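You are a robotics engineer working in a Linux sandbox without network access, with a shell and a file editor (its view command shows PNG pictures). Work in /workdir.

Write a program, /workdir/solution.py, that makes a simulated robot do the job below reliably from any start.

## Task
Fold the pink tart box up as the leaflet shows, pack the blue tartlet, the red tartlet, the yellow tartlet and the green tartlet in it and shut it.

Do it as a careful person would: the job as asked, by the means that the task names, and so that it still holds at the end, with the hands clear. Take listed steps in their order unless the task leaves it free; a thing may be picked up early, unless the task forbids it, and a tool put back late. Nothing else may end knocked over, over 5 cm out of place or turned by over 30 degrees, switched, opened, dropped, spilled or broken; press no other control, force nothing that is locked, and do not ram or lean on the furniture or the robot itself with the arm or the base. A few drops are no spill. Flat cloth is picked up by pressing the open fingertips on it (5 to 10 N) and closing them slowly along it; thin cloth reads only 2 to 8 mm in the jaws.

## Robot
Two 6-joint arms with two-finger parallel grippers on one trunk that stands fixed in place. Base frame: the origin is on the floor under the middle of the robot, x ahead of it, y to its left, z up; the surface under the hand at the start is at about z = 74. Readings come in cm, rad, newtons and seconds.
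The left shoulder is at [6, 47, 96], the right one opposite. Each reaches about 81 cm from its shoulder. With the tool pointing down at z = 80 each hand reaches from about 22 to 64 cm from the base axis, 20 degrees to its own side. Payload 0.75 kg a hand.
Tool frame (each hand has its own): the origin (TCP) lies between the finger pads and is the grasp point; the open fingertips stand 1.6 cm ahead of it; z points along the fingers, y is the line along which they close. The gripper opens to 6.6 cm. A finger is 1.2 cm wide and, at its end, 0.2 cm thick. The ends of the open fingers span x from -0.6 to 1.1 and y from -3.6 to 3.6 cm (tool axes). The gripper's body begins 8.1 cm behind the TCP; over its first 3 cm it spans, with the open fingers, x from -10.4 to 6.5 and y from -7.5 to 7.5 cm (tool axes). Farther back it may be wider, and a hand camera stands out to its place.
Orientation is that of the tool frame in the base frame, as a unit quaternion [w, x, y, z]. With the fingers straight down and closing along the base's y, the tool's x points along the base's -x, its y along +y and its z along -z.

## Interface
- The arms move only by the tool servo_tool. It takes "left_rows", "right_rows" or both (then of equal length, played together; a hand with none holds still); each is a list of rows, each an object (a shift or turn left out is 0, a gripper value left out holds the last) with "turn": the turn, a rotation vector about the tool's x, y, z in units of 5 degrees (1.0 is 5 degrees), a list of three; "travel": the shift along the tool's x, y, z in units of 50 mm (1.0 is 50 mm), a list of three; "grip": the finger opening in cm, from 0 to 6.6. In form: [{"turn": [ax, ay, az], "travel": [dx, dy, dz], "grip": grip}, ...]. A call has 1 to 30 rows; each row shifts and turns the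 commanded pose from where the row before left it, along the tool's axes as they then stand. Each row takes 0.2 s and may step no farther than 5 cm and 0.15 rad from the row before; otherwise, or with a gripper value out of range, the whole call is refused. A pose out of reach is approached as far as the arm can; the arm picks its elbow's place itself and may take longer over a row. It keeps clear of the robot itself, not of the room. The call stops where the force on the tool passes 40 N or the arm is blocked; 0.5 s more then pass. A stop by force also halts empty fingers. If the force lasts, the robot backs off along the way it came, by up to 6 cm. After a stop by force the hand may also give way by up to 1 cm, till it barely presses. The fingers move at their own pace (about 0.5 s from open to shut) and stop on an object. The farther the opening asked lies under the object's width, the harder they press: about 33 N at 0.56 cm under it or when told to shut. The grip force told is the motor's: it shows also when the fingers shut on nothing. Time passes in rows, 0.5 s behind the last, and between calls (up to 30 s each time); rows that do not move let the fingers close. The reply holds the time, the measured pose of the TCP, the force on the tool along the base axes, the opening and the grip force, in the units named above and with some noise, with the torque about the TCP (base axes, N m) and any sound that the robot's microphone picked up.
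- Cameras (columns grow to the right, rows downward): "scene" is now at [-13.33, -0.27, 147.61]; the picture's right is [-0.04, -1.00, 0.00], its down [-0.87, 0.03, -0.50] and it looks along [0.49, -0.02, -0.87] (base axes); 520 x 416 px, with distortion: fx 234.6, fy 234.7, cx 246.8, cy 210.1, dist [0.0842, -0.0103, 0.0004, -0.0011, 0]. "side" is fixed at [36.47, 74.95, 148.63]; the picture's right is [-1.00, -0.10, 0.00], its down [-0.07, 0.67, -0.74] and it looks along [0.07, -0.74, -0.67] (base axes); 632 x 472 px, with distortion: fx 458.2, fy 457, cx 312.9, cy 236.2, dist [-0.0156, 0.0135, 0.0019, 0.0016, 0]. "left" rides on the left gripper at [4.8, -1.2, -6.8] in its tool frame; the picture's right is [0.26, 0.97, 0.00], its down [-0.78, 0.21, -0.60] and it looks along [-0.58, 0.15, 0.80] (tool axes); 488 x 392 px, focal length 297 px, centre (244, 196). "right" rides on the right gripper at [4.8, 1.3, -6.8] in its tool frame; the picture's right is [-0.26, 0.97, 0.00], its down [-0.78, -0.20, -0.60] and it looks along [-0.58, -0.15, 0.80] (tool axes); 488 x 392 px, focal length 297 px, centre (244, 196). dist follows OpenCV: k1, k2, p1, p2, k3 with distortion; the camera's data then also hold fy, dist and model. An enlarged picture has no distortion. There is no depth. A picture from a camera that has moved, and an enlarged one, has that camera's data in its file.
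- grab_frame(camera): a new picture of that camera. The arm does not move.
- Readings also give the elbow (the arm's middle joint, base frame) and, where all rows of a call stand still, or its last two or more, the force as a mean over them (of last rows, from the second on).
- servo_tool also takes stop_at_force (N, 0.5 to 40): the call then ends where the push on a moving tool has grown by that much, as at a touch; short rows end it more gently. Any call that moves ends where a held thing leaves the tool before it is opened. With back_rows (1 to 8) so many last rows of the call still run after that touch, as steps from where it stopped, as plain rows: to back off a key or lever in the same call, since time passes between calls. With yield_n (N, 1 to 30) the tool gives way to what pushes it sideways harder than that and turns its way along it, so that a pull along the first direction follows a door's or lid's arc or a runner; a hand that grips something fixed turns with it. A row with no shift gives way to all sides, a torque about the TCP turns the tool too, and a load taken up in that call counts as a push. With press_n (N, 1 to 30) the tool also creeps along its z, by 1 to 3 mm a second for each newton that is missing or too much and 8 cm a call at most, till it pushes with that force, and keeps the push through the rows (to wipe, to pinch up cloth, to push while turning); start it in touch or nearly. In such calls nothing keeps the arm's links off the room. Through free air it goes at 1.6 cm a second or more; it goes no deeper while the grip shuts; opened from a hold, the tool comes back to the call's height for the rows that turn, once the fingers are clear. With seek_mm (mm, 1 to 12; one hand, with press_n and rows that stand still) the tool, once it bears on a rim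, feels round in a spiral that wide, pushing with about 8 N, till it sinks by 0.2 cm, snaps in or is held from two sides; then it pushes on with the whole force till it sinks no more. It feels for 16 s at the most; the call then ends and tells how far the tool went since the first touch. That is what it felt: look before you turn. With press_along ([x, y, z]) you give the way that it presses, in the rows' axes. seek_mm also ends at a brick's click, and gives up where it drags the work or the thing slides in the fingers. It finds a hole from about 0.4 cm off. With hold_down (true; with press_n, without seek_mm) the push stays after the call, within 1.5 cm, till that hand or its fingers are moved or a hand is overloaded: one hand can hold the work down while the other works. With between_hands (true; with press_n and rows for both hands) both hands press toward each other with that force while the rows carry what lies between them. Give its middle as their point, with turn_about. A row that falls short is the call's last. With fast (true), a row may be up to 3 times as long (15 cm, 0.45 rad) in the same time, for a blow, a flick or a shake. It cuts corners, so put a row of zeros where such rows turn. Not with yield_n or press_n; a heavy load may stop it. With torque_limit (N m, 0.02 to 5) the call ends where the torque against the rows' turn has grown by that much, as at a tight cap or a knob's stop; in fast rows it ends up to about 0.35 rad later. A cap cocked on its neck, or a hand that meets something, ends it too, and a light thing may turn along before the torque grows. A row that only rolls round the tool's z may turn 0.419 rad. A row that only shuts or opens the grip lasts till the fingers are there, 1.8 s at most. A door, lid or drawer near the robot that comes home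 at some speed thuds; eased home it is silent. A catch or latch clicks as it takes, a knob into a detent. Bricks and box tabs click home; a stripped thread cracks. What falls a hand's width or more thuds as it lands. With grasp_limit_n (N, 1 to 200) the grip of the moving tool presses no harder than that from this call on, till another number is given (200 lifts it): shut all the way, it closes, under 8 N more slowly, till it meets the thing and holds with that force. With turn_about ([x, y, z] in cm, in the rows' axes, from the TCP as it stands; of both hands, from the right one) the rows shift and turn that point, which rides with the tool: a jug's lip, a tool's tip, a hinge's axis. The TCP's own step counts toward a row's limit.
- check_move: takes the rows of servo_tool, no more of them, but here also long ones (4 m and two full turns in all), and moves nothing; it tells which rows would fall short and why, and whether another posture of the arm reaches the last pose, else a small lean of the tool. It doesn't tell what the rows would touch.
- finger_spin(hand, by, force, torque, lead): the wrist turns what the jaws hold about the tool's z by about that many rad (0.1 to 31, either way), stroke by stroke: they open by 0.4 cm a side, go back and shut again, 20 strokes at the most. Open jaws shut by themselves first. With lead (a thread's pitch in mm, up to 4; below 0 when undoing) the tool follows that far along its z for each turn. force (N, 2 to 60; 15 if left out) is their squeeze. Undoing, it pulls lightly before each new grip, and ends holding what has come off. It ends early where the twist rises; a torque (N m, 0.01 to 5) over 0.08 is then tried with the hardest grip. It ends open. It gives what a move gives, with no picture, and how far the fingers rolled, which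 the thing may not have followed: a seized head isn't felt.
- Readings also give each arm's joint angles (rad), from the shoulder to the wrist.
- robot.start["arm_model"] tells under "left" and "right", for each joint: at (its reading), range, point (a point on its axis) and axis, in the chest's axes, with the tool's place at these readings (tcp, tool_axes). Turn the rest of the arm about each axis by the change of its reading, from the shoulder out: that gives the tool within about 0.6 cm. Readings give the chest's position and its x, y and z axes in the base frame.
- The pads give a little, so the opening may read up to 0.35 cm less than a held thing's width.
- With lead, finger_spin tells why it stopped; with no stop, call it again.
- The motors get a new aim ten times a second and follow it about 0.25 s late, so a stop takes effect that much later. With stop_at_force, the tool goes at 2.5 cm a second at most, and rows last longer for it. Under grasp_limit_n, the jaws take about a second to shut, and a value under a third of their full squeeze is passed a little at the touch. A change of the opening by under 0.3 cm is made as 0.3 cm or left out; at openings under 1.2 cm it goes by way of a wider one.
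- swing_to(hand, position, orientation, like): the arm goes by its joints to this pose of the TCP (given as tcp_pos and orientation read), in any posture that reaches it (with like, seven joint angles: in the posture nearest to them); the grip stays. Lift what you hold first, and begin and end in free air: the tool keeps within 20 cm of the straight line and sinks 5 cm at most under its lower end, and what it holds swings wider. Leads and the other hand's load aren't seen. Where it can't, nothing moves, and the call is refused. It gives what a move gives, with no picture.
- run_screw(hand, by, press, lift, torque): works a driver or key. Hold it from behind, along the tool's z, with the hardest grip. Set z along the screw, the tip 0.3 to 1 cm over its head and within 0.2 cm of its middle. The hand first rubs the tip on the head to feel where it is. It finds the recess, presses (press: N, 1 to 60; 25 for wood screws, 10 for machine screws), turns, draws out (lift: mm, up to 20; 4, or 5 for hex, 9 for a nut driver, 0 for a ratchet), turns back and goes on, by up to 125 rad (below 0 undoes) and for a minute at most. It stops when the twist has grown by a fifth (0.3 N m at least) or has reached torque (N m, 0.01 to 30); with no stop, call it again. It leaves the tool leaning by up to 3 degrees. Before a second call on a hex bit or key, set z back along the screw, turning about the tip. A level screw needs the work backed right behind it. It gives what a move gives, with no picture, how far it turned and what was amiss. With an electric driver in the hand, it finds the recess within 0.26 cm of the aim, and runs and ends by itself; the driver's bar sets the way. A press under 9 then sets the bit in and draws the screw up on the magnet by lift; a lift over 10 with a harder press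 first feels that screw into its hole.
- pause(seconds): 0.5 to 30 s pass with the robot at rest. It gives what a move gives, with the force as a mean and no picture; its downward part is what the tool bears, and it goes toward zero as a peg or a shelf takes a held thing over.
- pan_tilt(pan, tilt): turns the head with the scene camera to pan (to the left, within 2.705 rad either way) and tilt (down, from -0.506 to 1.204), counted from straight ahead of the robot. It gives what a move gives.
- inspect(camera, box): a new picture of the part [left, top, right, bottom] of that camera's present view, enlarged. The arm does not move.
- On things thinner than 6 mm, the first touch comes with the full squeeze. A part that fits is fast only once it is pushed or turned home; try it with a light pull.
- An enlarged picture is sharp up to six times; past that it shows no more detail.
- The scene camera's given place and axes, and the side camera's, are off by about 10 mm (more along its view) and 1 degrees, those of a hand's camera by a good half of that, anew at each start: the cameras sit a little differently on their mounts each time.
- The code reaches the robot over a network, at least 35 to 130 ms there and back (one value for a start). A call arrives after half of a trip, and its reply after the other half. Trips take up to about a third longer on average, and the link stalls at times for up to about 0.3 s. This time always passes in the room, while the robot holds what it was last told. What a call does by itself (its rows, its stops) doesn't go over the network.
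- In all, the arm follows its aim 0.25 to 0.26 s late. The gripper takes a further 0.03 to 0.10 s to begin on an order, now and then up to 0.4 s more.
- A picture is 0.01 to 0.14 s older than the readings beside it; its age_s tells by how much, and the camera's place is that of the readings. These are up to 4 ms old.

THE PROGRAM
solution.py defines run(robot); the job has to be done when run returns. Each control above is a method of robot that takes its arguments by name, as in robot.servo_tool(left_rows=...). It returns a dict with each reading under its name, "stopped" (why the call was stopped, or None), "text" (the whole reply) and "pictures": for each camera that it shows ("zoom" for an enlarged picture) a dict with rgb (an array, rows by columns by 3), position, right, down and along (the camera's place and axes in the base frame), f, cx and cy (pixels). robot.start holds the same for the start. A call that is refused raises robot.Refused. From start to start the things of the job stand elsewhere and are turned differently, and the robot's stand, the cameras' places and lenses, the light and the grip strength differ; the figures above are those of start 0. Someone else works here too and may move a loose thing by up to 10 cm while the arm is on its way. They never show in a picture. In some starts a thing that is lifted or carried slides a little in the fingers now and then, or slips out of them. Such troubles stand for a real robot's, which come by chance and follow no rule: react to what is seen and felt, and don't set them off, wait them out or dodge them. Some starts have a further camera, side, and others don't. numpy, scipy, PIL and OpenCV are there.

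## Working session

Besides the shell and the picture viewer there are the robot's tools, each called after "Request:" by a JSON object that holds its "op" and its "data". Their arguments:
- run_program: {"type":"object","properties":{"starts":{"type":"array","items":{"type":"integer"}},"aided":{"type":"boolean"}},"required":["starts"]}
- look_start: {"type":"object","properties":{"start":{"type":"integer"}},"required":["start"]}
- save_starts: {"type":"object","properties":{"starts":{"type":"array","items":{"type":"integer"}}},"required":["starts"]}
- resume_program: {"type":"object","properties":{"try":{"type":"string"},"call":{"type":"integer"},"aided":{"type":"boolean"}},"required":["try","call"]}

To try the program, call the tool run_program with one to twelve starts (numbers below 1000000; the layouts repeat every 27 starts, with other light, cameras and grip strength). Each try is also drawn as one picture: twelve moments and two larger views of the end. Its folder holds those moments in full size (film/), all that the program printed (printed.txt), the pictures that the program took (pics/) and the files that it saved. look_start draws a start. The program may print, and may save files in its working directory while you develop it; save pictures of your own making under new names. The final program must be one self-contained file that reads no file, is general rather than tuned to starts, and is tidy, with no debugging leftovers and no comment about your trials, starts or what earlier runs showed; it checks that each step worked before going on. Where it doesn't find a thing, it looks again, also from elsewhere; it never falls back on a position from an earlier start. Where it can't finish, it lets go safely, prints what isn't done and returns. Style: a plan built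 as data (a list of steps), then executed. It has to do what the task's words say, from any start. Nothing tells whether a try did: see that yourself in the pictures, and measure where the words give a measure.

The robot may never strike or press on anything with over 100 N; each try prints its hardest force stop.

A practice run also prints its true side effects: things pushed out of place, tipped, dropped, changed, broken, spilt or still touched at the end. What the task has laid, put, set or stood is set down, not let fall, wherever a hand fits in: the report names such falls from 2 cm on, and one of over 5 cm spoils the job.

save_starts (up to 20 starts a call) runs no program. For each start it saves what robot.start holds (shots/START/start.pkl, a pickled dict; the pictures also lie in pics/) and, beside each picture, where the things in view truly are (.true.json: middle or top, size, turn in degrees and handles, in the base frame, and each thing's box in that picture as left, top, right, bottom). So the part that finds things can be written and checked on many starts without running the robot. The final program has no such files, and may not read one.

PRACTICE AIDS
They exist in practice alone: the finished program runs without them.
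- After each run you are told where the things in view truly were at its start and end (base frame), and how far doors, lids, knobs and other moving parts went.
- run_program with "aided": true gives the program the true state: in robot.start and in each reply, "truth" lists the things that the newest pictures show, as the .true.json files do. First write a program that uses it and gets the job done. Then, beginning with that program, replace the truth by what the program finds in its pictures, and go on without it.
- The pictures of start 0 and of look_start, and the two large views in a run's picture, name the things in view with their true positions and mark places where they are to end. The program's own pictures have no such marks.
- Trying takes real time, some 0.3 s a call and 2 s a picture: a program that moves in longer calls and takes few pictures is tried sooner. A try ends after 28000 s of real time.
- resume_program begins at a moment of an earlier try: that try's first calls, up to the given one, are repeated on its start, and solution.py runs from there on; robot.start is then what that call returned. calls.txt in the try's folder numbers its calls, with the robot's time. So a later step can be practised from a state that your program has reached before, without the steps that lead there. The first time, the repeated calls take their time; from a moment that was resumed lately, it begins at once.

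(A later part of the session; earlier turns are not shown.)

```bash
cd /workdir && cat fin/bench.py fin/plan.py
```

```text
HALF_TIP = 0.45
STAND = (18.1, 86.6)
WORK_X, WORK_YAW = 39.8, 1.5
TABLE_VIEW = [(x, y, TABLE) for x in (22, 80) for y in (-62, 62)]
BOX_VIEW = [(x, y, 0) for x in (-15, 15) for y in (-21, 35)] + [(0, 8, 24)]

Hold = namedtuple("Hold", "role stances point")
Spot = namedtuple("Spot", "y skew room span least")


def stance(toward_x=0.0, toward_y=0.0, roll=0.0):
    """A tool that points down, rolled (0: closing along y), its wrist then leant toward y and toward x; in degrees."""
    a, b, c = np.radians([toward_x, toward_y, roll])
    return ry(a) @ rx(-b) @ rz(c) @ ry(np.pi)


def outreach(arm, point, lean, roll=0.0, swerve=0.0):
    """A tool that leans from straight down the way the arm reaches out to a point; in degrees."""
    way = point - arm.kin.shoulder
    return rz(np.arctan2(way[1], way[0]) + np.radians(swerve)) @ ry(np.radians(180 - lean)) @ rz(np.radians(roll))


def arc(out, angle):
    """The direction of a panel that lay along out and is raised by angle (degrees)."""
    return out * np.cos(np.radians(angle)) + UP * np.sin(np.radians(angle))


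def through(at, *keys, n=4):
    """The goals that at gives on the way from one tuple of its arguments to the next."""
    return [at(*v) for a, b in zip(keys, keys[1:]) for v in np.linspace(a, b, n + 1)[1:]]


def raised(goal, height):
    return Goal(shifted(goal.at, UP * height), goal.grip, tip=goal.tip)


def hand_balls(arm, q, grip):
    """Middles and radii of balls that enclose a hand and its forearm."""
    elbow, wrist, T = arm.kin.chain(q + arm.offset)
    balls = ([(0, y, -8.4, 2.2) for y in (-6, -3, 0, 3, 6)] + [(x, 0, -12.6, 3.1) for x in (-10.5, -7, -3.5)]
             + [(5, -1.2 * SIDE[arm.hand], -8, 1.9), (0, 0, -12, 4), (0, 0, -17, 4.2)]
             + [(0, s * (grip / 2 + y), z, r) for s in (-1, 1) for y, z, r in ((1.6, -5, 2.2), (0.8, -1.8, 1.4))])
    balls = np.array(balls, float)
    fore = wrist + np.linspace(0, 1, 7)[:, None] * (elbow - wrist)
    return np.r_[apply(T, balls[:, :3]), fore], np.r_[balls[:, 3], np.full(7, 4.2)]


class Bench:
    """What is known of the table, and moves given in the box's frame. The hands are named by the box's end that they work at."""

    def __init__(self, robot):
        self.rig = Rig(robot)
        self.arm, self.calibration = self.rig.arm, Calibration(self.rig)
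        self.box, self.leaflet = Box(WORK_X, 0, 0), None
        self.tartlets, self.fallen, self.missed = {}, set(), []
        self.holding, self.overbent, self.locked = None, {}, False

    @property
    def B(self):
        return self.box.frame

    @property
    def sense(self):
        """1 where the lid lies to the left, else -1."""
        return np.sign(np.cos(self.box.place[2]))

    @property
    def front(self):
        return "right" if self.sense > 0 else "left"

    @property
    def back(self):
        return "left" if self.sense > 0 else "right"

    def holds(self, hand):
        return self.holding is not None and getattr(self, self.holding.role) == hand

    def look(self, *unsure):
        """Finds the box anew. Each of unsure is a tuple of hinges that may stand at any angle."""
        picture = self.rig.scene_picture(apply(self.B, BOX_VIEW))
        box, votes = fit_box(picture, self.box, {})
        if votes[0].sum() < 3 * votes[1].sum():
            found = search_box(self.rig.scene_picture(TABLE_VIEW), self.box, self.box.place[2] + np.radians(np.arange(-40, 41, 4)))
            if np.linalg.norm(found.place[:2] - box.place[:2]) > 3:
                picture = self.rig.scene_picture(apply(found.frame, BOX_VIEW))
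            box = max(fit_box(picture, box, {}), fit_box(picture, found, {}), key=lambda fit: merit(fit[1]))[0]
        for names in unsure:
            box = scan_hinges(picture, box, names)
        box, votes = fit_box(picture, box, {name: 3 for name in HINGES if box.angle[name]}, 0.5, (6, 3))
        if merit(votes) < 20:
            raise Failed("the box cannot be made out")
        self.box = box
        return picture

    def expect(self, angles):
        self.box = self.box.bent(angles)

    def goal(self, R, point, grip=0.0, finger=None, push=(0, 0, 0), corner=-UP):
        """The tool turned as R with a fingertip's corner at point; finger and corner are the ways in which they lie."""
        y = 0.0 if finger is None else np.sign(R[:, 1] @ finger) * grip / 2
        tip, mirror = np.array([HALF_TIP * np.clip(R[:, 0] @ corner * 5, -1, 1), y, TIP]), np.diag([1, self.sense, 1])
        return Goal(self.B @ frame(R @ mirror, point - R @ tip), grip, self.B[:3, :3] @ push, mirror @ tip)

    def off_leaflet(self, points):
        """How far points keep off the propped-up leaflet and the space behind it."""
        if self.leaflet is None:
            return np.full(len(points), 99.0)
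        x, y, z = apply(inv(self.leaflet), points).T
        return np.max([0.5 * z - 0.87 * x, np.abs(y) - 20.5, z - 30], 0)

    def leeway(self, hand, goals):
        """How well a path keeps off joint limits, the table, the leaflet, the robot's stand and the other hand; 1 or more is good."""
        arm, other = self.arm[hand], self.arm["left" if hand == "right" else "right"]
        there, size = hand_balls(other, other.aim, other.grip)
        worst, joints, walls = [], [arm.solve(goal.at) for goal in goals], 4 * (self.box.angle["near side"] > 45)
        if any(q is None for q in joints) or np.ptp(joints, axis=0).max() > 4.5:
            return np.full(8, -9.0)
        for goal, q in zip(goals, joints):
            here, radii = hand_balls(arm, q, goal.grip)
            inside = np.abs(apply(inv(self.B), here[:11])[:, :2]).max(1) < 8.2 + radii[:11] / 2
            worst.append([(q[4] - 0.1) / 0.25, (q[2] - 0.4) / 0.45, (3.0 - abs(q[3])) / 0.2, (3.0 - abs(q[5])) / 0.15,
                          (np.linalg.norm(here[:, None] - there, axis=2) - radii[:, None] - size).min() / 1.5,
                          (here[:11, 2] - walls * inside - radii[:11] - TABLE).min() / 2.5,
                          (np.maximum(here[:, 0] - STAND[0], here[:, 2] - STAND[1]) - radii).min() / 0.5,
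                          (self.off_leaflet(here) - radii).min() + 0.5])
        return np.min(worst, 0)

    def choose(self, hand, path, options, enough=1.0):
        """The first of some options whose path has enough leeway, else the one with the most."""
        scores = [min(self.leeway(hand, path(option)).min(), enough) for option in options]
        if max(scores) < -0.3:
            raise Failed(f"the {hand} hand has no room")
        return options[int(np.argmax(scores))]

    def run(self, hand, goals, speed=2.0, **options):
        self.rig.run([{hand: goal} for goal in goals], speed, **options)

    def rise(self, *hands, height=14.0):
        """Goes straight up as far as a tool can keep its turn, and the rest of the way by the shoulder."""
        straight, swung = {}, {}
        for hand in hands:
            arm, T = self.arm[hand], self.arm[hand].goal()
            q = arm.aim
            while T[2, 3] < TABLE + height - 0.25:
                higher = arm.solve(shifted(T, UP * 0.5))
                if higher is None or np.abs(higher - q).max() > 0.15:
                    swing = (TABLE + height - T[2, 3]) / np.linalg.norm((T[:3, 3] - arm.kin.shoulder)[:2])
                    swung[hand] = Goal(q - np.eye(6)[1] * swing)
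                    break
                q, T = higher, shifted(T, UP * 0.5)
                straight[hand] = Goal(T)
        if straight or swung:
            self.rig.run([stage for stage in (straight, swung) if stage], 3.0)

    def travel(self, hand, goal):
        """Goes by the joints to a goal in free air, by way of a point nearer its own side where the other hand is in the way."""
        arm = self.arm[hand]
        inner = min(arm.goal(), goal.at, key=lambda T: T[1, 3] * SIDE[hand])

        def room(goals):
            ends = [arm.aim] + [arm.solve(goal.at) for goal in goals]
            if any(q is None for q in ends):
                return -9
            way = np.concatenate([np.linspace(a, b, 14) for a, b in zip(ends, ends[1:])])
            return min(self.leeway(hand, [Goal(arm.kin.fk(q + arm.offset), OPEN) for q in way])[4:].min(), 2.0)
        vias = [[Goal(shifted(inner, (dx, dy * SIDE[hand], dz)), goal.grip)]
                for dx, dy, dz in ((0, 7, 0), (0, 12, 3), (-5, 10, 3), (5, 10, 3))]
        self.run(hand, max([[goal]] + [via + [goal] for via in vias], key=room), 3.5, joints=True)

    def park(self, *hands):
        """Takes hands up and aside, out of the head camera's view of the table."""
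        if any(map(self.holds, hands)):
            self.holding = None
        ends = {hand: frame(stance(-10, 10 * SIDE[hand], -45 * SIDE[hand]), [32, 42 * SIDE[hand], TABLE + 24]) for hand in hands}
        away = [hand for hand in hands if np.abs(ends[hand] - self.arm[hand].goal()).max() > 2]
        self.rise(*away, height=24.0 if self.box.angle["back wall"] > 25 else 14.0)
        for hand in sorted(away, key=lambda hand: -self.arm[hand].goal()[1, 3] * SIDE[hand]):
            self.travel(hand, Goal(ends[hand]))

    def let_go(self):
        """Frees whatever the hands pinch or press, opens them wide so that nothing hangs on a finger, and parks them."""
        def open_by(gap):
            self.rig.run([{hand: Goal(grip=min(arm.width + gap, OPEN)) for hand, arm in self.arm.items()}], rows=5, grasp_limit_n=200)

        def ease_off():
            self.rig.run([{hand: Goal(arm.aim - np.eye(6)[1] * 0.025) for hand, arm in self.arm.items()}], rows=3)
        self.holding = None
        for move in [partial(open_by, 1.5), ease_off, partial(open_by, OPEN)] + [partial(self.park, *SIDE)] * 3:
            with suppress(Failed, self.rig.robot.Refused):
                move()

    def hover(self, hand, goal, gap=1.0, height=12.0, settle=True):
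        """Comes down from above to rest a gap over a goal."""
        self.travel(hand, raised(goal, max(TABLE + height - goal.at[2, 3], gap)))
        self.run(hand, [raised(goal, gap)])
        if settle:
            self.rig.settle(hand)

    def plant(self, hand, goal, force):
        self.run(hand, [goal, Goal(push=-UP * force)], rows=3)

    def bear(self, hand, reading):
        """Presses harder till the hand's force reading has come up to a value."""
        arm = self.arm[hand]
        for _ in range(4):
            missing = reading - np.linalg.norm(arm.force)
            if missing > 1.2:
                self.run(hand, [Goal(push=arm.push - UP * min(missing / 1.7, 5))] * 4)

    def insist(self, hand, goal, normal):
        """Changes the push along a normal until the fingertip rests at its goal."""
        arm, n = self.arm[hand], self.B[:3, :3] @ normal
        for _ in range(4):
            self.rig.wait(1.5)
            miss = (apply(goal.at, goal.tip) - apply(arm.pose(), goal.tip)) @ n
            give = ((arm.kin.jacobian(arm.q)[:3].T @ n) ** 2 / arm.STIFF).sum() / 100
            if abs(miss) > 0.08:
                self.run(hand, [Goal(push=arm.push + n * np.clip(miss / give, -3, 3))], rows=2)

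    def wanted(self, spot):
        """The box as it should lie at a spot: square to the robot, and nearer to it where the leaflet leaves too little room."""
        yaw = np.radians(90 - (90 - WORK_YAW) * self.sense)
        for x in np.arange(WORK_X, spot.least, -0.25):
            box = Box(x, (spot.y - spot.skew * (WORK_X - x)) * self.sense, yaw, self.box.angle)
            if self.off_leaflet(apply(box.frame, [(spot.room, y, 0) for y in np.linspace(*spot.span, 15)])).min() > 0:
                break
        return box

    def astray(self, spot):
        """How far the box lies from a spot, and by how many degrees it is turned."""
        miss = self.wanted(spot).place - self.box.place
        return np.hypot(miss[0], miss[1] / 1.5), abs(np.degrees(wrap(miss[2])))

    def way_to(self, spot, n=12):
        """The box on its way from where it lies to a spot."""
        miss = self.wanted(spot).place - self.box.place
        return [Box(*(self.box.place + np.r_[miss[:2], wrap(miss[2])] * t), self.box.angle) for t in np.linspace(0, 1, n + 1)]

    def drag(self, spot):
        """Drags the box to a spot and squares it, one fingertip on its base and one on its lid, a stretch at a time."""
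        def places(point):
            return np.array([apply(box.frame, [*point, CARD]) for box in self.way_to(spot)])

        def stretch(hand, point):
            return np.abs(np.linalg.norm((places(point) - self.arm[hand].kin.shoulder)[:, :2], axis=1) - 44).max()

        def track(hand, option):
            point, lean, roll = option
            turns = [outreach(self.arm[hand], p, lean, roll) for p in places(point)]
            return [Goal(frame(R, p - R @ [0, 0, TIP] + UP * HALF_TIP * abs(R[2, 0])), 0.0) for R, p in zip(turns, places(point))]
        self.park(*SIDE)
        self.look()
        flat, options = self.box.angle["far side"] < 20, {}
        points = {self.front: product((0, 5, -5), [-4.5]) if flat else [(0, 1)],
                  self.back: product((0, 5, -5) if flat else [0], (22, 18))}
        for hand in points:
            ways = product(sorted(points[hand], key=partial(stretch, hand)), (10, 20, 0, 30, -10), (0, 90, -90))
            options[hand] = self.choose(hand, partial(track, hand), list(ways))
            self.hover(hand, track(hand, options[hand])[0])
        before = self.box.place
        self.look()
        if np.abs(self.box.place - before).max() > 1.5:
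            raise Failed("the box has been moved")
        for _ in range(7):
            tracks, stages = {hand: track(hand, option) for hand, option in options.items()}, []
            n = int(120 / max(10, *(np.linalg.norm(goals[-1].at[:3, 3] - goals[0].at[:3, 3]) for goals in tracks.values()))) + 1
            for hand, goals in tracks.items():
                pull = goals[-1].at[:3, 3] - goals[0].at[:3, 3]
                push, rest = 3 * pull / max(np.linalg.norm(pull), 1.0) - UP * 7, [Goal(push=-UP * 7)] * 3
                dragging = [Goal(goal.at, 0.0, push) for goal in goals[:n]]
                stages.append([raised(goals[0], 1), goals[0], goals[0]] + rest + dragging + rest + [raised(goals[n - 1], 1)])
            self.rig.run([dict(zip(options, stage)) for stage in zip(*stages)], 0.6)
            self.box = self.way_to(spot)[n - 1]
            self.look()
            if np.all(np.less(self.astray(spot), (0.7, 1.5))):
                break
        self.park(*SIDE)

    def slide(self, hand, spot):
        """Slides the box to a spot by the hand that holds it down."""
        arm, way = self.arm[hand], np.r_[self.wanted(spot).place[:2] - self.box.place[:2], 0]
        light = Goal(push=-UP * 7)
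        self.run(hand, [light, Goal(shifted(arm.goal(), way), push=unit(way) * 3 - UP * 7), light, Goal(push=arm.push)], 0.5, rows=3)
        self.box = Box(*(self.box.place + way), self.box.angle)
        self.look()

    def hold(self, hold, spot, tolerance):
        """Sees to it that the box lies at a spot, with a hand holding it down."""
        hand = getattr(self, hold.role)

        def at(how):
            return self.goal(stance(*how), [*hold.point, CARD])

        def on_point():
            return np.linalg.norm(apply(inv(self.B) @ self.arm[hand].pose(), [0, 0, TIP])[:2] - hold.point) < 1.6
        self.look()
        if np.any(np.greater(self.astray(spot), (10, tolerance))):
            self.drag(spot)
        if self.holding != hold or not on_point():
            self.park(*SIDE)
            self.look()
            goal = at(self.choose(hand, lambda how: [at(how)], hold.stances))
            self.hover(hand, goal)
            self.look()
            if not on_point():
                raise Failed("the box has been moved")
            self.plant(hand, goal, 14)
            self.holding = hold
            self.look()
        if self.astray(spot)[0] > 0.8:
            self.slide(hand, spot)
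def find_box(bench):
    """Finds the flat blank, turning the head where it is not in view, and corrects the head camera's place by its known shape."""
    bench.park(*SIDE)
    for pan, tilt in ((0, 1.0), (0.25, 1.1), (-0.25, 1.1), (0, 1.1)):
        box = search_box(bench.rig.scene_picture(TABLE_VIEW), bench.box, np.radians(np.arange(0, 360, 4)))
        bench.calibration.add_place(box)
        if bench.calibration.add_view(bench.rig.scene_picture(apply(box.frame, BOX_VIEW)), box, (24, 12, 6, 3)):
            bench.box = bench.calibration.adjust()
            bench.look()
            return
        bench.rig.turn_head(pan, tilt)
    raise Failed("the blank is not to be seen")


def calibrate(bench):
    """Shows the flat blank to both hands' cameras from several sides, and works out the arms' and cameras' errors."""
    bench.park(*SIDE)
    rig, calibration, picture = bench.rig, bench.calibration, bench.look()
    begun, middle, seen = len(calibration.views), apply(bench.B, [0, 7, 0]), dict.fromkeys(SIDE, 0)
    calibration.add_place(bench.box)
    calibration.add_view(picture, bench.box, (6, 3))
    bench.leaflet = find_leaflet(rig.scene_picture(TABLE_VIEW))

    def view(hand, swerve, lean, roll, distance, back):
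        s, arm = SIDE[hand], bench.arm[hand]
        R = outreach(arm, middle, lean, roll * s, swerve * s)
        x, y, z = middle - unit(R @ [-0.4, 0, 0.9]) * distance - back * unit((middle - arm.kin.shoulder) * [1, 1, 0])
        return Goal(frame(R, [np.clip(x, 22, 48), middle[1] + s * max(s * (y - middle[1]), 13), max(z, TABLE + 11)]), OPEN)
    for pose in ((0, 0, 0, 20), (-11, 29, 52, 17), (11, 17, -40, 17), (0, 9, 86, 15), (0, 9, -74, 15)):
        options = {hand: [view(hand, *pose, back) for back in range(0, 20, 2)] for hand in SIDE}
        options = {hand: [goal for goal in goals if bench.leeway(hand, [goal]).min() > 0.5] for hand, goals in options.items()}
        stage = {hand: goals[0] for hand, goals in options.items() if goals}
        if stage:
            rig.run([stage], 3.0, joints=True)
            for hand in stage:
                seen[hand] += calibration.add_view(rig.hand_picture(hand), bench.box, (40, 25, 12, 6, 3))
            bench.box = calibration.adjust()
    bench.park(*SIDE)
    before = bench.box.place
    bench.look()
    if min(seen.values()) < 3 or np.abs((bench.box.place - before) * (1, 1, 20)).max() > 0.4:
        del calibration.views[begun:]
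        raise Failed("the cameras do not agree on where the blank lies")
    bench.leaflet = find_leaflet(rig.scene_picture(TABLE_VIEW))


def stands(bench, ranges):
    """Whether hinges are seen to stand within their ranges of degrees, if need be with the free hands out of the view."""
    for hands in ([], [hand for hand in SIDE if not bench.holds(hand)]):
        bench.park(*hands)
        bench.look(tuple(ranges))
        if all(low <= bench.box.angle[name] <= high for name, (low, high) in ranges.items()):
            return True
    return False


def lies_at(bench, spot):
    bench.look()
    return np.all(np.less(bench.astray(spot), (2, 4)))


def is_clear(bench):
    return not in_the_way(bench)


def is_locked(bench):
    bench.look(*[] if bench.locked else [("front wall", "inner wall"), ("wall top",)])
    return bench.locked


def is_shut(bench):
    return stands(bench, {"back wall": (82, 98), "lid": (85, 100)}) and stands(bench, {"flap": (72, 125)})


FAR = Spot(-4.0, 0.8, 16.5, (-14, 14), 33.0)
NEAR = Spot(-4.0, 0, 11.5, (-14, 14), 38.4)
FAR_WING = Spot(-2.0, 0, 15.5, (17, 28), 33.0)
NEAR_WING = Spot(-2.0, 0, 11.5, (-14, 14), 38.4)
SPOTS = {"far": FAR, "near": NEAR}
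WING_SPOTS = {"far": FAR_WING, "near": NEAR_WING}

ON_BASE = {"front": Hold("back", [(0, 36, -90)], (0, 5.5)), "back": Hold("front", [(0, -20, -90)], (0, -1.5))}
IN_TRAY = Hold("back", [(0, 22, 90)], (0, 2))
ON_LID = Hold("front", [(-30, -20, 45), (-30, -25, 45), (-35, -20, 45), (-20, -25, 45), (-25, -32, 45)], (-2.5, 15.5))

Step = namedtuple("Step", "name action check hold spot", defaults=(None, None, None))
PLAN = [
    Step("find the blank", find_box),
    Step("calibrate the arms", calibrate),
    Step("set tartlets out of the way", clear_table, is_clear),
    Step("lay the blank square", partial(Bench.drag, spot=FAR), partial(lies_at, spot=FAR)),
    Step("calibrate the arms at the work place", calibrate),
    *[Step(f"fold up the {way} side",
           partial(crease, name=f"{way} side", role="front", stances=leaning(-1), places=(-3.5, -5, -2), rest=90.5, force=4.0),
           partial(stands, ranges={f"{way} side": (82, 104)}), ON_BASE["front"], SPOTS[way]) for way in WAYS],
    *[Step(f"turn in the {way} {end} ear", partial(tuck, way=way, end=end, rest=89),
           partial(stands, ranges={f"{way} {end} ear": (80, 105)}), ON_BASE[end], SPOTS[way]) for end in ENDS for way in WAYS],
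    Step("fold up the front wall", raise_front,
         partial(stands, ranges={"front wall": (35, 95), "inner wall": (-20, 120)}), IN_TRAY, NEAR),
    Step("roll the inner wall over and lock its tabs", lock_front, is_locked, IN_TRAY, NEAR),
    *[Step(f"crease the {way} wing",
           partial(crease, name=f"{way} wing", role="back", stances=leaning(1), places=(23.5, 25, 22), rest=95.5, force=3.0),
           partial(stands, ranges={f"{way} wing": (88, 112)}), ON_LID, WING_SPOTS[way]) for way in WAYS],
    Step("crease the flap",
         partial(crease, name="flap", role="back", stances=[(x, 0, roll) for roll in (0, 180) for x in (0, 10, 20)],
                 places=(3, 0), rest=55.5, force=2.0),
         partial(stands, ranges={"flap": (42, 75)}), ON_LID, NEAR_WING),
    *[Step(f"pack the {colour} tartlet", partial(pack, colour=colour), partial(is_packed, colour=colour)) for colour in GLAZE],
    Step("raise the back wall and shut the lid", shut_lid, is_shut),
]
ATTEMPTS = 4


def carry_out(bench, step):
    """Tries a step till its check is passed. Gives None then, and else what went wrong last."""
    trouble = None
    for _ in range(ATTEMPTS):
        try:
            if trouble and step.check and step.check(bench):
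                return None
            if step.hold:
                bench.hold(step.hold, step.spot, 2.5 if trouble else 5.0)
            step.action(bench)
            if step.check is None or step.check(bench):
                return None
            trouble = "it did not come out as it should"
        except (Failed, ValueError, IndexError, cv2.error, bench.rig.robot.Refused) as failure:
            trouble = str(failure)
            bench.let_go()
    return trouble


def run(robot):
    bench = Bench(robot)
    for i, step in enumerate(PLAN):
        trouble = carry_out(bench, step)
        if trouble:
            bench.let_go()
            print(f"Could not {step.name}: {trouble}. Not done: " + "; ".join(later.name for later in PLAN[i:]) + ".")
            return
    print("The box is folded, packed and shut.")
```

```bash
cd /workdir && cat fin/pack.py fin/lid.py
```

```text
SLOTS = [(-3.1, -2.0), (3.1, -2.0), (-3.1, 4.3), (3.1, 4.3)]
FINGERS = np.array([(a * (0.55 + wide * t), b * (0.01 + y + thick * t), TIP - 5.4 * t) for t in np.linspace(0, 1.2, 16)
                    for a in (-1, 0, 1) for b in (-1, 1) for wide, y, thick in ((1.75, 0, 0.52), (1.2, 0.1, 1.5), (0.6, 0.2, 2.5))])
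WALLS = cKDTree(np.concatenate([np.linspace(a, b, 60) * (s, 1) for s in (-1, 1) for a, b in (
    ((8.16, -8.16), (8.16, 7.82)), ((0, -7.5), (8.16, -7.5)), ((0, -8.16), (8.16, -8.16)), ((2.3, 7.82), (8.16, 7.82)),
    ((7.5, 14.5), (7.5, 28.5)), ((0, 29.16), (7.2, 29.16)))]))
Carry = namedtuple("Carry", "score hand lean pick place target")


def viewing(bench, point, distance):
    """The hands that can hold their camera a distance from a point, the nearer first, each with its steepest such pose."""
    for hand in sorted(SIDE, key=lambda hand: -point[1] * SIDE[hand]):
        arm, goals = bench.arm[hand], []
        for lean, swerve in product((-20, -10, 0, 10, 20), (0, 30, -30)):
            T = frame(outreach(arm, point, lean, swerve=swerve))
            goals.append(Goal(shifted(T, point - apply(T @ arm.camera, [0, 0, distance])), OPEN))
        goals = [goal for goal in goals if goal.at[2, 3] > TABLE + 9 and bench.leeway(hand, [goal]).min() > 0.5]
        if goals:
            yield hand, goals[0]


def hand_views(bench, points, distance):
    """Pictures of some points from the hands' cameras, one after the other."""
    for point in points:
        for hand, goal in viewing(bench, np.array(point, float), distance):
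            bench.travel(hand, goal)
            picture = bench.rig.hand_picture(hand)
            bench.park(hand)
            yield picture


def find_tartlets(bench):
    """Finds all tartlets anew, with the hands' cameras too where the head's does not show one.
    One that fell may show only its crust."""
    def take(picture, colours):
        for colour in sorted(colours, key=lambda colour: colour in bench.fallen):
            score, foot = spot_tartlet(picture, glazed(picture, colour))
            if score < 0.3 and colour in bench.fallen:
                others = [p for other, p in bench.tartlets.items() if other != colour]
                score, foot = spot_tartlet(picture, glazed(picture, colour) | crusty(picture), others)
            if score > 0.3:
                bench.tartlets[colour] = foot
        return [colour for colour in GLAZE if colour not in bench.tartlets]
    bench.park(*SIDE)
    bench.tartlets = {}
    overview = bench.rig.scene_picture(TABLE_VIEW)
    take(overview, GLAZE)
    missing = take(bench.look(), [colour for colour in GLAZE if colour not in bench.tartlets or in_box(bench, colour)])
    views = hand_views(bench, [(x, y, TABLE) for x, y in ((42, 0), (34, 32), (34, -32), (56, 28), (56, -28))], 36)
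    while missing:
        picture = next(views, None)
        if picture is None:
            raise Failed(f"the {missing[0]} tartlet is not to be seen")
        missing = take(picture, missing)
    return overview


def in_box(bench, colour):
    x, y, _ = apply(inv(bench.B), bench.tartlets[colour])
    return bench.locked and abs(x) < 6 and abs(y) < 6


def off_blank(box, point):
    return -cv2.pointPolygonTest(OUTLINE.astype("f4"), apply(inv(box.frame), point)[:2].tolist(), True)


def off_work(bench, point):
    """How far a tartlet at a point keeps off the way that the blank is dragged and the room that the hands need round it."""
    if bench.locked:
        return off_blank(bench.box, point) - 5
    return min([off_blank(box, point) - 3.8 for box in bench.way_to(FAR)]
               + [off_blank(bench.wanted(spot), point) - 5.8 for spot in (FAR, NEAR, NEAR_WING)])


def finger_room(bench, goal, tartlets):
    """How far the fingers keep off the open box's walls and off some tartlets."""
    points = apply(goal.at, FINGERS + np.sign(FINGERS * Y) * goal.grip / 2)
    local = apply(inv(bench.B), points)
    body = np.interp(points[:, 2] - TABLE, [2.0, 3.2, 3.3], [2.7, 1.0, -9])
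    return min([WALLS.query(local[local[:, 2] < 6.1, :2])[0].min() + 0.2 if bench.locked else 9.0]
               + [(np.linalg.norm(points[:, :2] - p[:2], axis=1) - body).min() for p in tartlets])


def grasp(arm, foot, turn, lean, grip):
    """The fingertips on either side of a tartlet's wall; turn counts from the way that the arm reaches out."""
    R = outreach(arm, foot, lean, swerve=turn)
    return Goal(frame(R, foot + UP * (0.6 + abs(lean) / 120) - R[:, 2] * (TIP - 0.15)), grip)


def best_grasp(bench, hand, foot, lean, grip, others):
    """The score and turn of the grasp that has the most room."""
    options = []
    for turn in range(-160, 161, 10):
        goal = grasp(bench.arm[hand], foot, turn, lean, grip)
        room = min(bench.leeway(hand, [goal, raised(goal, 8)]).min(), 1.0)
        options.append((min(room, finger_room(bench, goal, others) / 0.7 if room > 0 else 0) - abs(turn) / 1500, turn))
    return max(options)


def clearance(bench, start, end, t):
    """How high a tartlet has to be carried a share t of its way: over the other tartlets, and over the box's walls near those."""
    near = apply(inv(bench.B), [start + (end - start) * u for u in (max(t - 0.1, 0), min(t + 0.1, 1))])[:, :2]
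    return 7.0 if bench.locked and (WALLS.query(near)[0].min() < 6 or np.abs(near).max(1).min() < 8) else 3.6


def carrying(bench, foot, plan, t):
    point = foot + (plan.target - foot) * t + UP * clearance(bench, foot, plan.target, t)
    return grasp(bench.arm[plan.hand], point, plan.pick + (plan.place - plan.pick) * t, plan.lean, 0.0)


def plan_carry(bench, colour, targets):
    """The best way to take a tartlet to one of some targets, given for each hand as (point, bonus); None if there is none.
    Ways in which it has been missed before count for less."""
    foot, others = bench.tartlets[colour], [p for other, p in bench.tartlets.items() if other != colour]
    options = []
    for hand, lean in product(SIDE, (0, 10, -10, 20, -20, 30, -30, 40)):
        a, pick = best_grasp(bench, hand, foot, lean, OPEN, others)
        cost = abs(lean) / 500 + 0.15 * bench.missed.count((colour, hand, lean))
        for point, bonus in targets[hand] if a > 0 else []:
            b, place = best_grasp(bench, hand, point, lean, 5.8, others)
            plan = Carry(min(a, b) + bonus - cost, hand, lean, pick, place, point)
            if b > 0 and bench.leeway(hand, [carrying(bench, foot, plan, t) for t in np.linspace(0, 1, 11)]).min() > 0:
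                options.append(plan)
    return max(options, key=lambda plan: plan.score, default=None)


def free_slots(bench, colour):
    """Places in the box that are left for a tartlet, eased away from the others; each hand prefers the two farther from it."""
    others = [apply(inv(bench.B), p)[:2] for other, p in bench.tartlets.items() if other != colour]
    targets = {hand: [] for hand in SIDE}
    for slot in np.array(SLOTS):
        if all(np.linalg.norm(slot - p) > 4 for p in others):
            for p in others * 3:
                slot = np.clip(slot + unit(slot - p) * max(6.1 - np.linalg.norm(slot - p), 0), (-4.2, -2.5), (4.2, 4.6))
            for hand, sign in ((bench.back, -1), (bench.front, 1)):
                targets[hand].append((apply(bench.B, [*slot, CARD]), 0.25 * (sign * (slot[1] - 1) > 0)))
    return targets


def free_spots(bench, colour, overview):
    """Bare places on the table for a tartlet, near where it stands and out of the work's way."""
    foot, others = bench.tartlets[colour], [p for other, p in bench.tartlets.items() if other != colour]
    spots = [p for p in bare_spots(overview)
             if off_work(bench, p) > 1.5 and bench.off_leaflet([p])[0] > 8 and all(np.linalg.norm(p - o) > 8.5 for o in others)]
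    targets = {}
    for hand, arm in bench.arm.items():
        costs = [np.linalg.norm(p - foot) / 100 + max(np.linalg.norm((p - arm.kin.shoulder)[:2]) - 46, 0) / 10 for p in spots]
        targets[hand] = [(spots[i], -costs[i]) for i in np.argsort(costs)[:12:4]]
    return targets


def sight_tartlet(bench, hand, colour, near, within):
    """Where the hand's camera shows a tartlet's foot, which has to be near a point."""
    picture = bench.rig.hand_picture(hand)
    score, rough = spot_tartlet(picture, glazed(picture, colour))
    foot, share = fit_tartlet(picture, colour, rough + UP * (near[2] - TABLE))
    foot = np.r_[(foot if share > 0.6 else rough)[:2], near[2]]
    if score < 0.25 or np.linalg.norm(foot - near) > within:
        raise Failed(f"the {colour} tartlet is no longer where it was")
    return foot


def close_on(bench, hand, colour, goal):
    """Goes down round a tartlet and grips it lightly. It counts as fallen till it has been set down."""
    bench.fallen.add(colour)
    bench.run(hand, [goal], 0.8)
    bench.rig.settle(hand)
    bench.run(hand, [Goal(grip=0.0)], rows=8, grasp_limit_n=5)
    if not 4.7 < bench.arm[hand].width < 5.7:
        raise Failed(f"the {colour} tartlet is not between the fingers")


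def take_tartlet(bench, colour, plan):
    """Takes a tartlet lightly by its wall; gives the place where it stood."""
    hand, arm = plan.hand, bench.arm[plan.hand]
    foot = bench.tartlets[colour] + UP * CARD * in_box(bench, colour)
    take = grasp(arm, foot, plan.pick, plan.lean, OPEN)
    back = -(take.at @ arm.camera)[:3, 2]
    sights = [Goal(shifted(take.at, back * far + UP * max(4.5 - back[2] * far, 0)), OPEN) for far in (6, 4, 2, 0)]
    bench.hover(hand, bench.choose(hand, lambda sight: [sight, raised(sight, 6)], sights), 0.0, 12.0, settle=False)
    foot = sight_tartlet(bench, hand, colour, foot, 2.5)
    take = grasp(arm, foot, plan.pick, plan.lean, OPEN)
    bench.run(hand, [raised(take, 3.3)])
    bench.rig.settle(hand)
    sight_tartlet(bench, hand, colour, foot, 0.8)
    close_on(bench, hand, colour, take)
    return foot


def set_down(bench, plan):
    hand = plan.hand
    put = grasp(bench.arm[hand], plan.target + UP * 0.1, plan.place, plan.lean, 0.0)
    bench.run(hand, [raised(put, 3)], 1.2)
    bench.rig.settle(hand)
    bench.run(hand, [put], 0.5)
    bench.run(hand, [Goal(grip=5.85)] * 3)
    bench.run(hand, [Goal(shifted(put.at, UP * 8))], 1.5, grasp_limit_n=200)
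    bench.park(hand)


def carry_tartlet(bench, colour, plan):
    """Carries a tartlet to the plan's target and sets it down; back where it stood if something goes wrong on the way."""
    hand, arm, box = plan.hand, bench.arm[plan.hand], bench.B
    bench.missed.append((colour, hand, plan.lean))
    foot = take_tartlet(bench, colour, plan)
    try:
        for shares, speed in (([0], 1.0), ((0.1, 0.2, 0.3, 0.4, 0.5), 1.6), ((0.6, 0.7, 0.8, 0.9, 1), 1.6)):
            bench.run(hand, [carrying(bench, foot, plan, t) for t in shares], speed, joints=shares[0] > 0)
            if arm.width < 4.5:
                raise Failed(f"the {colour} tartlet has slipped from the fingers")
        if plan.target[2] > TABLE:
            bench.look()
            plan = plan._replace(target=apply(bench.B @ inv(box), plan.target))
            bench.run(hand, [carrying(bench, foot, plan, 1)], 1.2)
    except Failed:
        if arm.width > 4.5:
            bench.rise(hand, height=9.5)
            bench.run(hand, [grasp(arm, foot + UP * 7, plan.pick, plan.lean, 0.0)], 1.6, joints=True)
            set_down(bench, plan._replace(target=foot, place=plan.pick))
        raise
    set_down(bench, plan)
    bench.fallen.discard(colour)
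    bench.missed.pop()


def turning(bench, middle, tilt, by, option):
    """The path on which a hand takes a tilted tartlet across its wall, turns it by an angle, and sets it on a spot."""
    hand, sign, lean, pick, place, spot = option
    end, path = spot + UP * (resting(tilt - by) + 0.15), []
    for t, up in [(0, 0)] + [(t, 1) for t in np.linspace(0, 1, 7)] + [(1, 0)]:
        point = middle + (end - middle) * t
        point[2] = TABLE + 2.5 + clearance(bench, middle, end, t) if up else point[2]
        R = outreach(bench.arm[hand], point, lean + sign * by * t, swerve=pick + (place - pick) * t)
        path.append(Goal(frame(R, point - R[:, 2] * (TIP - 0.6)), OPEN))
    return path


def turn_over(bench, colour, overview, middle, tilt, facing):
    """Turns a tilted tartlet so far that it settles on its base, or on its rim if it lay upside down."""
    others, by = [p for other, p in bench.tartlets.items() if other != colour], min(tilt - 20, 85)
    spots, options = free_spots(bench, colour, overview), []

    def room(option, part):
        path = turning(bench, middle, tilt, by, option)[part]
        return min(bench.leeway(option[0], path).min(), finger_room(bench, path[0], others) / 0.7, 1.0)
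    for hand, sign, lean in product(SIDE, (1, -1), range(-40, 51, 10)):
        way = middle - bench.arm[hand].kin.shoulder
        across = np.degrees(wrap(np.radians(facing + 90 - 90 * sign) - np.arctan2(way[1], way[0])))
        picks = range(-150, 151, 30) if tilt == 180 else [across]
        pick = max(picks, key=lambda pick: room((hand, sign, lean, pick, pick, middle), slice(2)))
        if -40 <= lean + sign * by <= 50 and room((hand, sign, lean, pick, pick, middle), slice(2)) > 0:
            options += [(hand, sign, lean, pick, pick + more, spot) for more in range(-90, 91, 30) for spot, _ in spots[hand]]
    option = max(options, key=lambda option: room(option, slice(None)) - abs(option[4] - option[3]) / 900, default=None)
    if option is None or room(option, slice(None)) < 0:
        raise Failed(f"there is no way to stand the {colour} tartlet up")
    hand, path = option[0], turning(bench, middle, tilt, by, option)
    bench.hover(hand, path[0], 4.5, 14.0)
    close_on(bench, hand, colour, path[0])
    bench.run(hand, [Goal(goal.at) for goal in path[1:-1]] + [Goal(shifted(path[-1].at, UP * 2))], 1.2, joints=True)
    bench.rig.settle(hand)
    bench.run(hand, [Goal(path[-1].at)], 0.5)
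    bench.run(hand, [path[-1]] * 4 + [raised(path[-1], 6)], 1.2, grasp_limit_n=200)
    bench.park(hand)


def stand_up(bench, colour):
    """Finds the tartlets; looks closely at one that has fallen, and turns it till it stands upright."""
    for _ in range(4):
        overview = find_tartlets(bench)
        if colour not in bench.fallen:
            return overview
        foot = bench.tartlets[colour] + UP * CARD * in_box(bench, colour)
        fits = (fit_posture(picture, colour, foot) for picture in hand_views(bench, [foot + UP * 2], 22))
        _, middle, tilt, facing = next((fit for fit in fits if fit[0] > 0.25), (None,) * 4)
        if tilt == 0:
            return overview
        if tilt:
            turn_over(bench, colour, overview, middle, tilt, facing)
    raise Failed(f"the {colour} tartlet does not stand upright")


def set_aside(bench, colour):
    plan = plan_carry(bench, colour, free_spots(bench, colour, stand_up(bench, colour)))
    if plan is None:
        raise Failed(f"there is no way to move the {colour} tartlet")
    carry_tartlet(bench, colour, plan)


def in_the_way(bench):
    """The tartlets that stand where the box is to be folded, and those that have fallen."""
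    find_tartlets(bench)
    return [colour for colour, foot in bench.tartlets.items() if off_work(bench, foot) < 0 or colour in bench.fallen]


def clear_table(bench):
    for colour in in_the_way(bench):
        set_aside(bench, colour)


def pack(bench, colour):
    """Packs a tartlet, by way of a nearer place on the table where one grasp does not serve for both ends."""
    stand_up(bench, colour)
    plan = plan_carry(bench, colour, free_slots(bench, colour))
    if plan is None or plan.score < 0.4:
        set_aside(bench, colour)
        find_tartlets(bench)
        plan = plan_carry(bench, colour, free_slots(bench, colour))
    if plan is None:
        raise Failed(f"there is no way to pack the {colour} tartlet")
    carry_tartlet(bench, colour, plan)


def is_packed(bench, colour):
    """Whether a tartlet has been set down in the box and is seen there, clear of where the flap comes down."""
    find_tartlets(bench)
    return colour not in bench.fallen and in_box(bench, colour) and apply(inv(bench.B), bench.tartlets[colour])[1] > -3.3
def cover(wall, lid, along=15.3, flap=0.0, reach=0.0):
    """A point of the lid or its flap, with the back wall, the lid and the flap each raised by their angle."""
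    return np.array([0, 8.16, MID]) + arc(Y, wall) * 5.7 + arc(Y, wall + lid) * along + arc(Y, wall + lid + flap) * reach


def behind_lid(bench, wall, lid, along, lean, force, roll):
    """The shut fingers against the outer face of the lid."""
    normal = arc(Y, wall + lid + 90)
    return bench.goal(stance(0, lean, roll), cover(wall, lid, along) - normal * MID, push=normal * force, corner=normal)


def astride(bench, lid, force, backing=0.0, gap=0.0):
    """One fingertip on the lid and the other behind the back wall's top."""
    normal = arc(Y, 180 + lid)
    upper = cover(90, lid, 5.3) - normal * MID
    way = np.array([0, 8.16 + MID + gap, 4.8]) - upper
    R = stance(0, np.degrees(np.arctan2(-way[2], way[1])), 0)
    return bench.goal(R, upper, np.linalg.norm(way), -Y, normal * force - Y * backing, np.zeros(3))


def steady(bench):
    """Lays the open fingers across the front wall's top and bears down on it."""
    R = stance(0, -56, 90)

    def at():
        return bench.goal(R, np.array([0, -7.45, 6.0]) + unit(R @ [-0.324, 0, 1]), 5.0)
    bench.hover(bench.front, at(), 3.0, settle=False)
    bench.look()
    bench.run(bench.front, [raised(at(), 1.0)])
    bench.rig.settle(bench.front)
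    bench.plant(bench.front, at(), 13)
    bench.look()


def lift_lid(bench):
    """Lifts the lid by a wing till the creases have set enough for a finger to get under it."""
    hand = bench.back

    def at(how, wall, lid, grip=0.0, height=3.0):
        point = cover(wall, lid, 8.5) + arc(Y, wall + lid + 90) * height + X * 7.5 * how[0]
        return bench.goal(stance(0, 10 - (wall + lid) * 0.6, how[1]), point, grip, corner=np.zeros(3))
    how = bench.choose(hand, lambda how: [at(how, 0, 0, 3), at(how, 46, 28)], [(s, roll) for s in (-1, 1) for roll in (90, -90)])
    at, now = partial(at, how), (bench.box.angle["back wall"], bench.box.angle["lid"])
    bench.hover(hand, at(*now, 3), 0.0, 16.0)
    bench.run(hand, [at(*now)], rows=7, grasp_limit_n=8)
    bench.run(hand, through(at, now, (46, 28), n=24))
    bench.rig.wait(8)
    bench.expect({"back wall": 22, "lid": 10})
    bench.run(hand, through(at, (46, 28), (17, 7), n=12) + [at(17, 7, 3)] * 3)
    bench.run(hand, [at(17, 7, 3, 9)], grasp_limit_n=200)
    bench.rise(hand, height=21.0)


def stand_lid(bench):
    """Gets a finger behind the lid, stands the back wall up, and lays the lid over till the wings are in."""
    hand, at, over = bench.back, partial(behind_lid, bench), partial(astride, bench)
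    wall, lid = bench.box.angle["back wall"], max(bench.box.angle["lid"], 28)
    if wall < 40:
        rising = [(7, 3, 12.6, 56, 0, -90), (25, 12, 12.6, 56, 0.3, -90), (84, 26, 12.6, 50, 0.8, -90)]
        turning = [rising[-1], (90, 27, 9, 48, 1.0, -45), (91, 28, 6, 46, 1.5, 0)]
    else:
        rising = [(wall - 25, lid - 10, 6, 46, 0, 0), (91, lid, 6, 46, 1.5, 0)]
        turning = rising[-1:] * 2
    away = Goal(shifted(at(*rising[0]).at, bench.B[:3, 1] * 8), 0)
    bench.choose(hand, lambda _: [away, over(54, 2)] + [at(*key) for key in rising + turning], [None])
    bench.hover(hand, away, 0.0, 21.0, settle=False)
    bench.run(hand, [at(*rising[0])])
    bench.expect({"back wall": 90, "lid": 55})
    bench.run(hand, through(at, *rising, n=16), 1.0)
    bench.rig.wait(6)
    bench.run(hand, through(at, *turning, n=14), 1.0)
    bench.run(hand, [over(lid, 1.8, 0, 1.8)], rows=6)
    bench.run(hand, through(over, (lid, 1.8, 0, 1.8), (54, 2.2, 0, 0.1), n=12))
    bench.rig.wait(4)


def lay_lid(bench):
    """Bends the flap in with one hand while the other backs the box and lays the lid down."""
    hand, guide, over = bench.back, bench.front, partial(astride, bench)
    rest, sag = bench.box.angle["flap"], np.clip(bench.box.angle["lid"] - 55.5, 0, 8)

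    def flap(lid, angle, gap=0.0, force=0.0):
        normal = arc(Y, 180 + lid + angle)
        point = cover(90, lid, 15.3, angle, 3.2) - normal * (MID + gap)
        return bench.goal(stance(0, -56, 90), point, 5.0, corner=Y, push=normal * force)

    def both(lid, angle, force, raise_by):
        return {hand: over(lid - 2 - raise_by, 2 + max(lid - 60, 0) / 8, force), guide: flap(lid, angle, 0, force)}
    T, outward = bench.arm[guide].goal(), -bench.B[:3, 1]
    bench.run(hand, [over(54 - sag, 2.2, 0, 0.1)], rows=2)
    round_flap = [Goal(shifted(T, UP * up + outward * out)) for up, out in ((1.5, 0), (2.5, 6), (7.5, 7))]
    bench.run(guide, [Goal(), *round_flap, flap(57, rest - 25, 3.0), flap(57, rest, 1.2)], 1.5, rows=2)
    bench.rig.run(through(both, (57, rest, 0, sag), (60, 108, 2.5, sag), n=14), 1.0)
    bench.rig.run(through(both, (60, 108, 2.5, sag), (75, 108, 2.5, 0), n=12), 1.0)
    bench.rig.run([{hand: over(79, 5), guide: flap(75, 100, 0.3)},
                   {guide: Goal(shifted(flap(75, 100).at, UP * 1.5 + outward * 5))}], 1.0, rows=4)
    bench.expect({"lid": 91, "flap": 88})
    bench.run(hand, through(over, (79, 5, 0, 0), (91, 9, 0, 0.3), n=10))
    bench.rig.wait(10)
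    bench.run(hand, [over(90, 0, 0, 0.7)], rows=4)
    bench.park(*SIDE)
    bench.rig.wait(6)


def shut_lid(bench):
    bench.park(*SIDE)
    bench.look()
    steady(bench)
    if bench.box.angle["back wall"] + bench.box.angle["lid"] < 20:
        lift_lid(bench)
        bench.look(("back wall", "lid"))
        if bench.box.angle["back wall"] + bench.box.angle["lid"] < 14:
            raise Failed("the lid slipped from the fingers")
    stand_lid(bench)
    bench.look(("lid",), ("flap",))
    lay_lid(bench)
```

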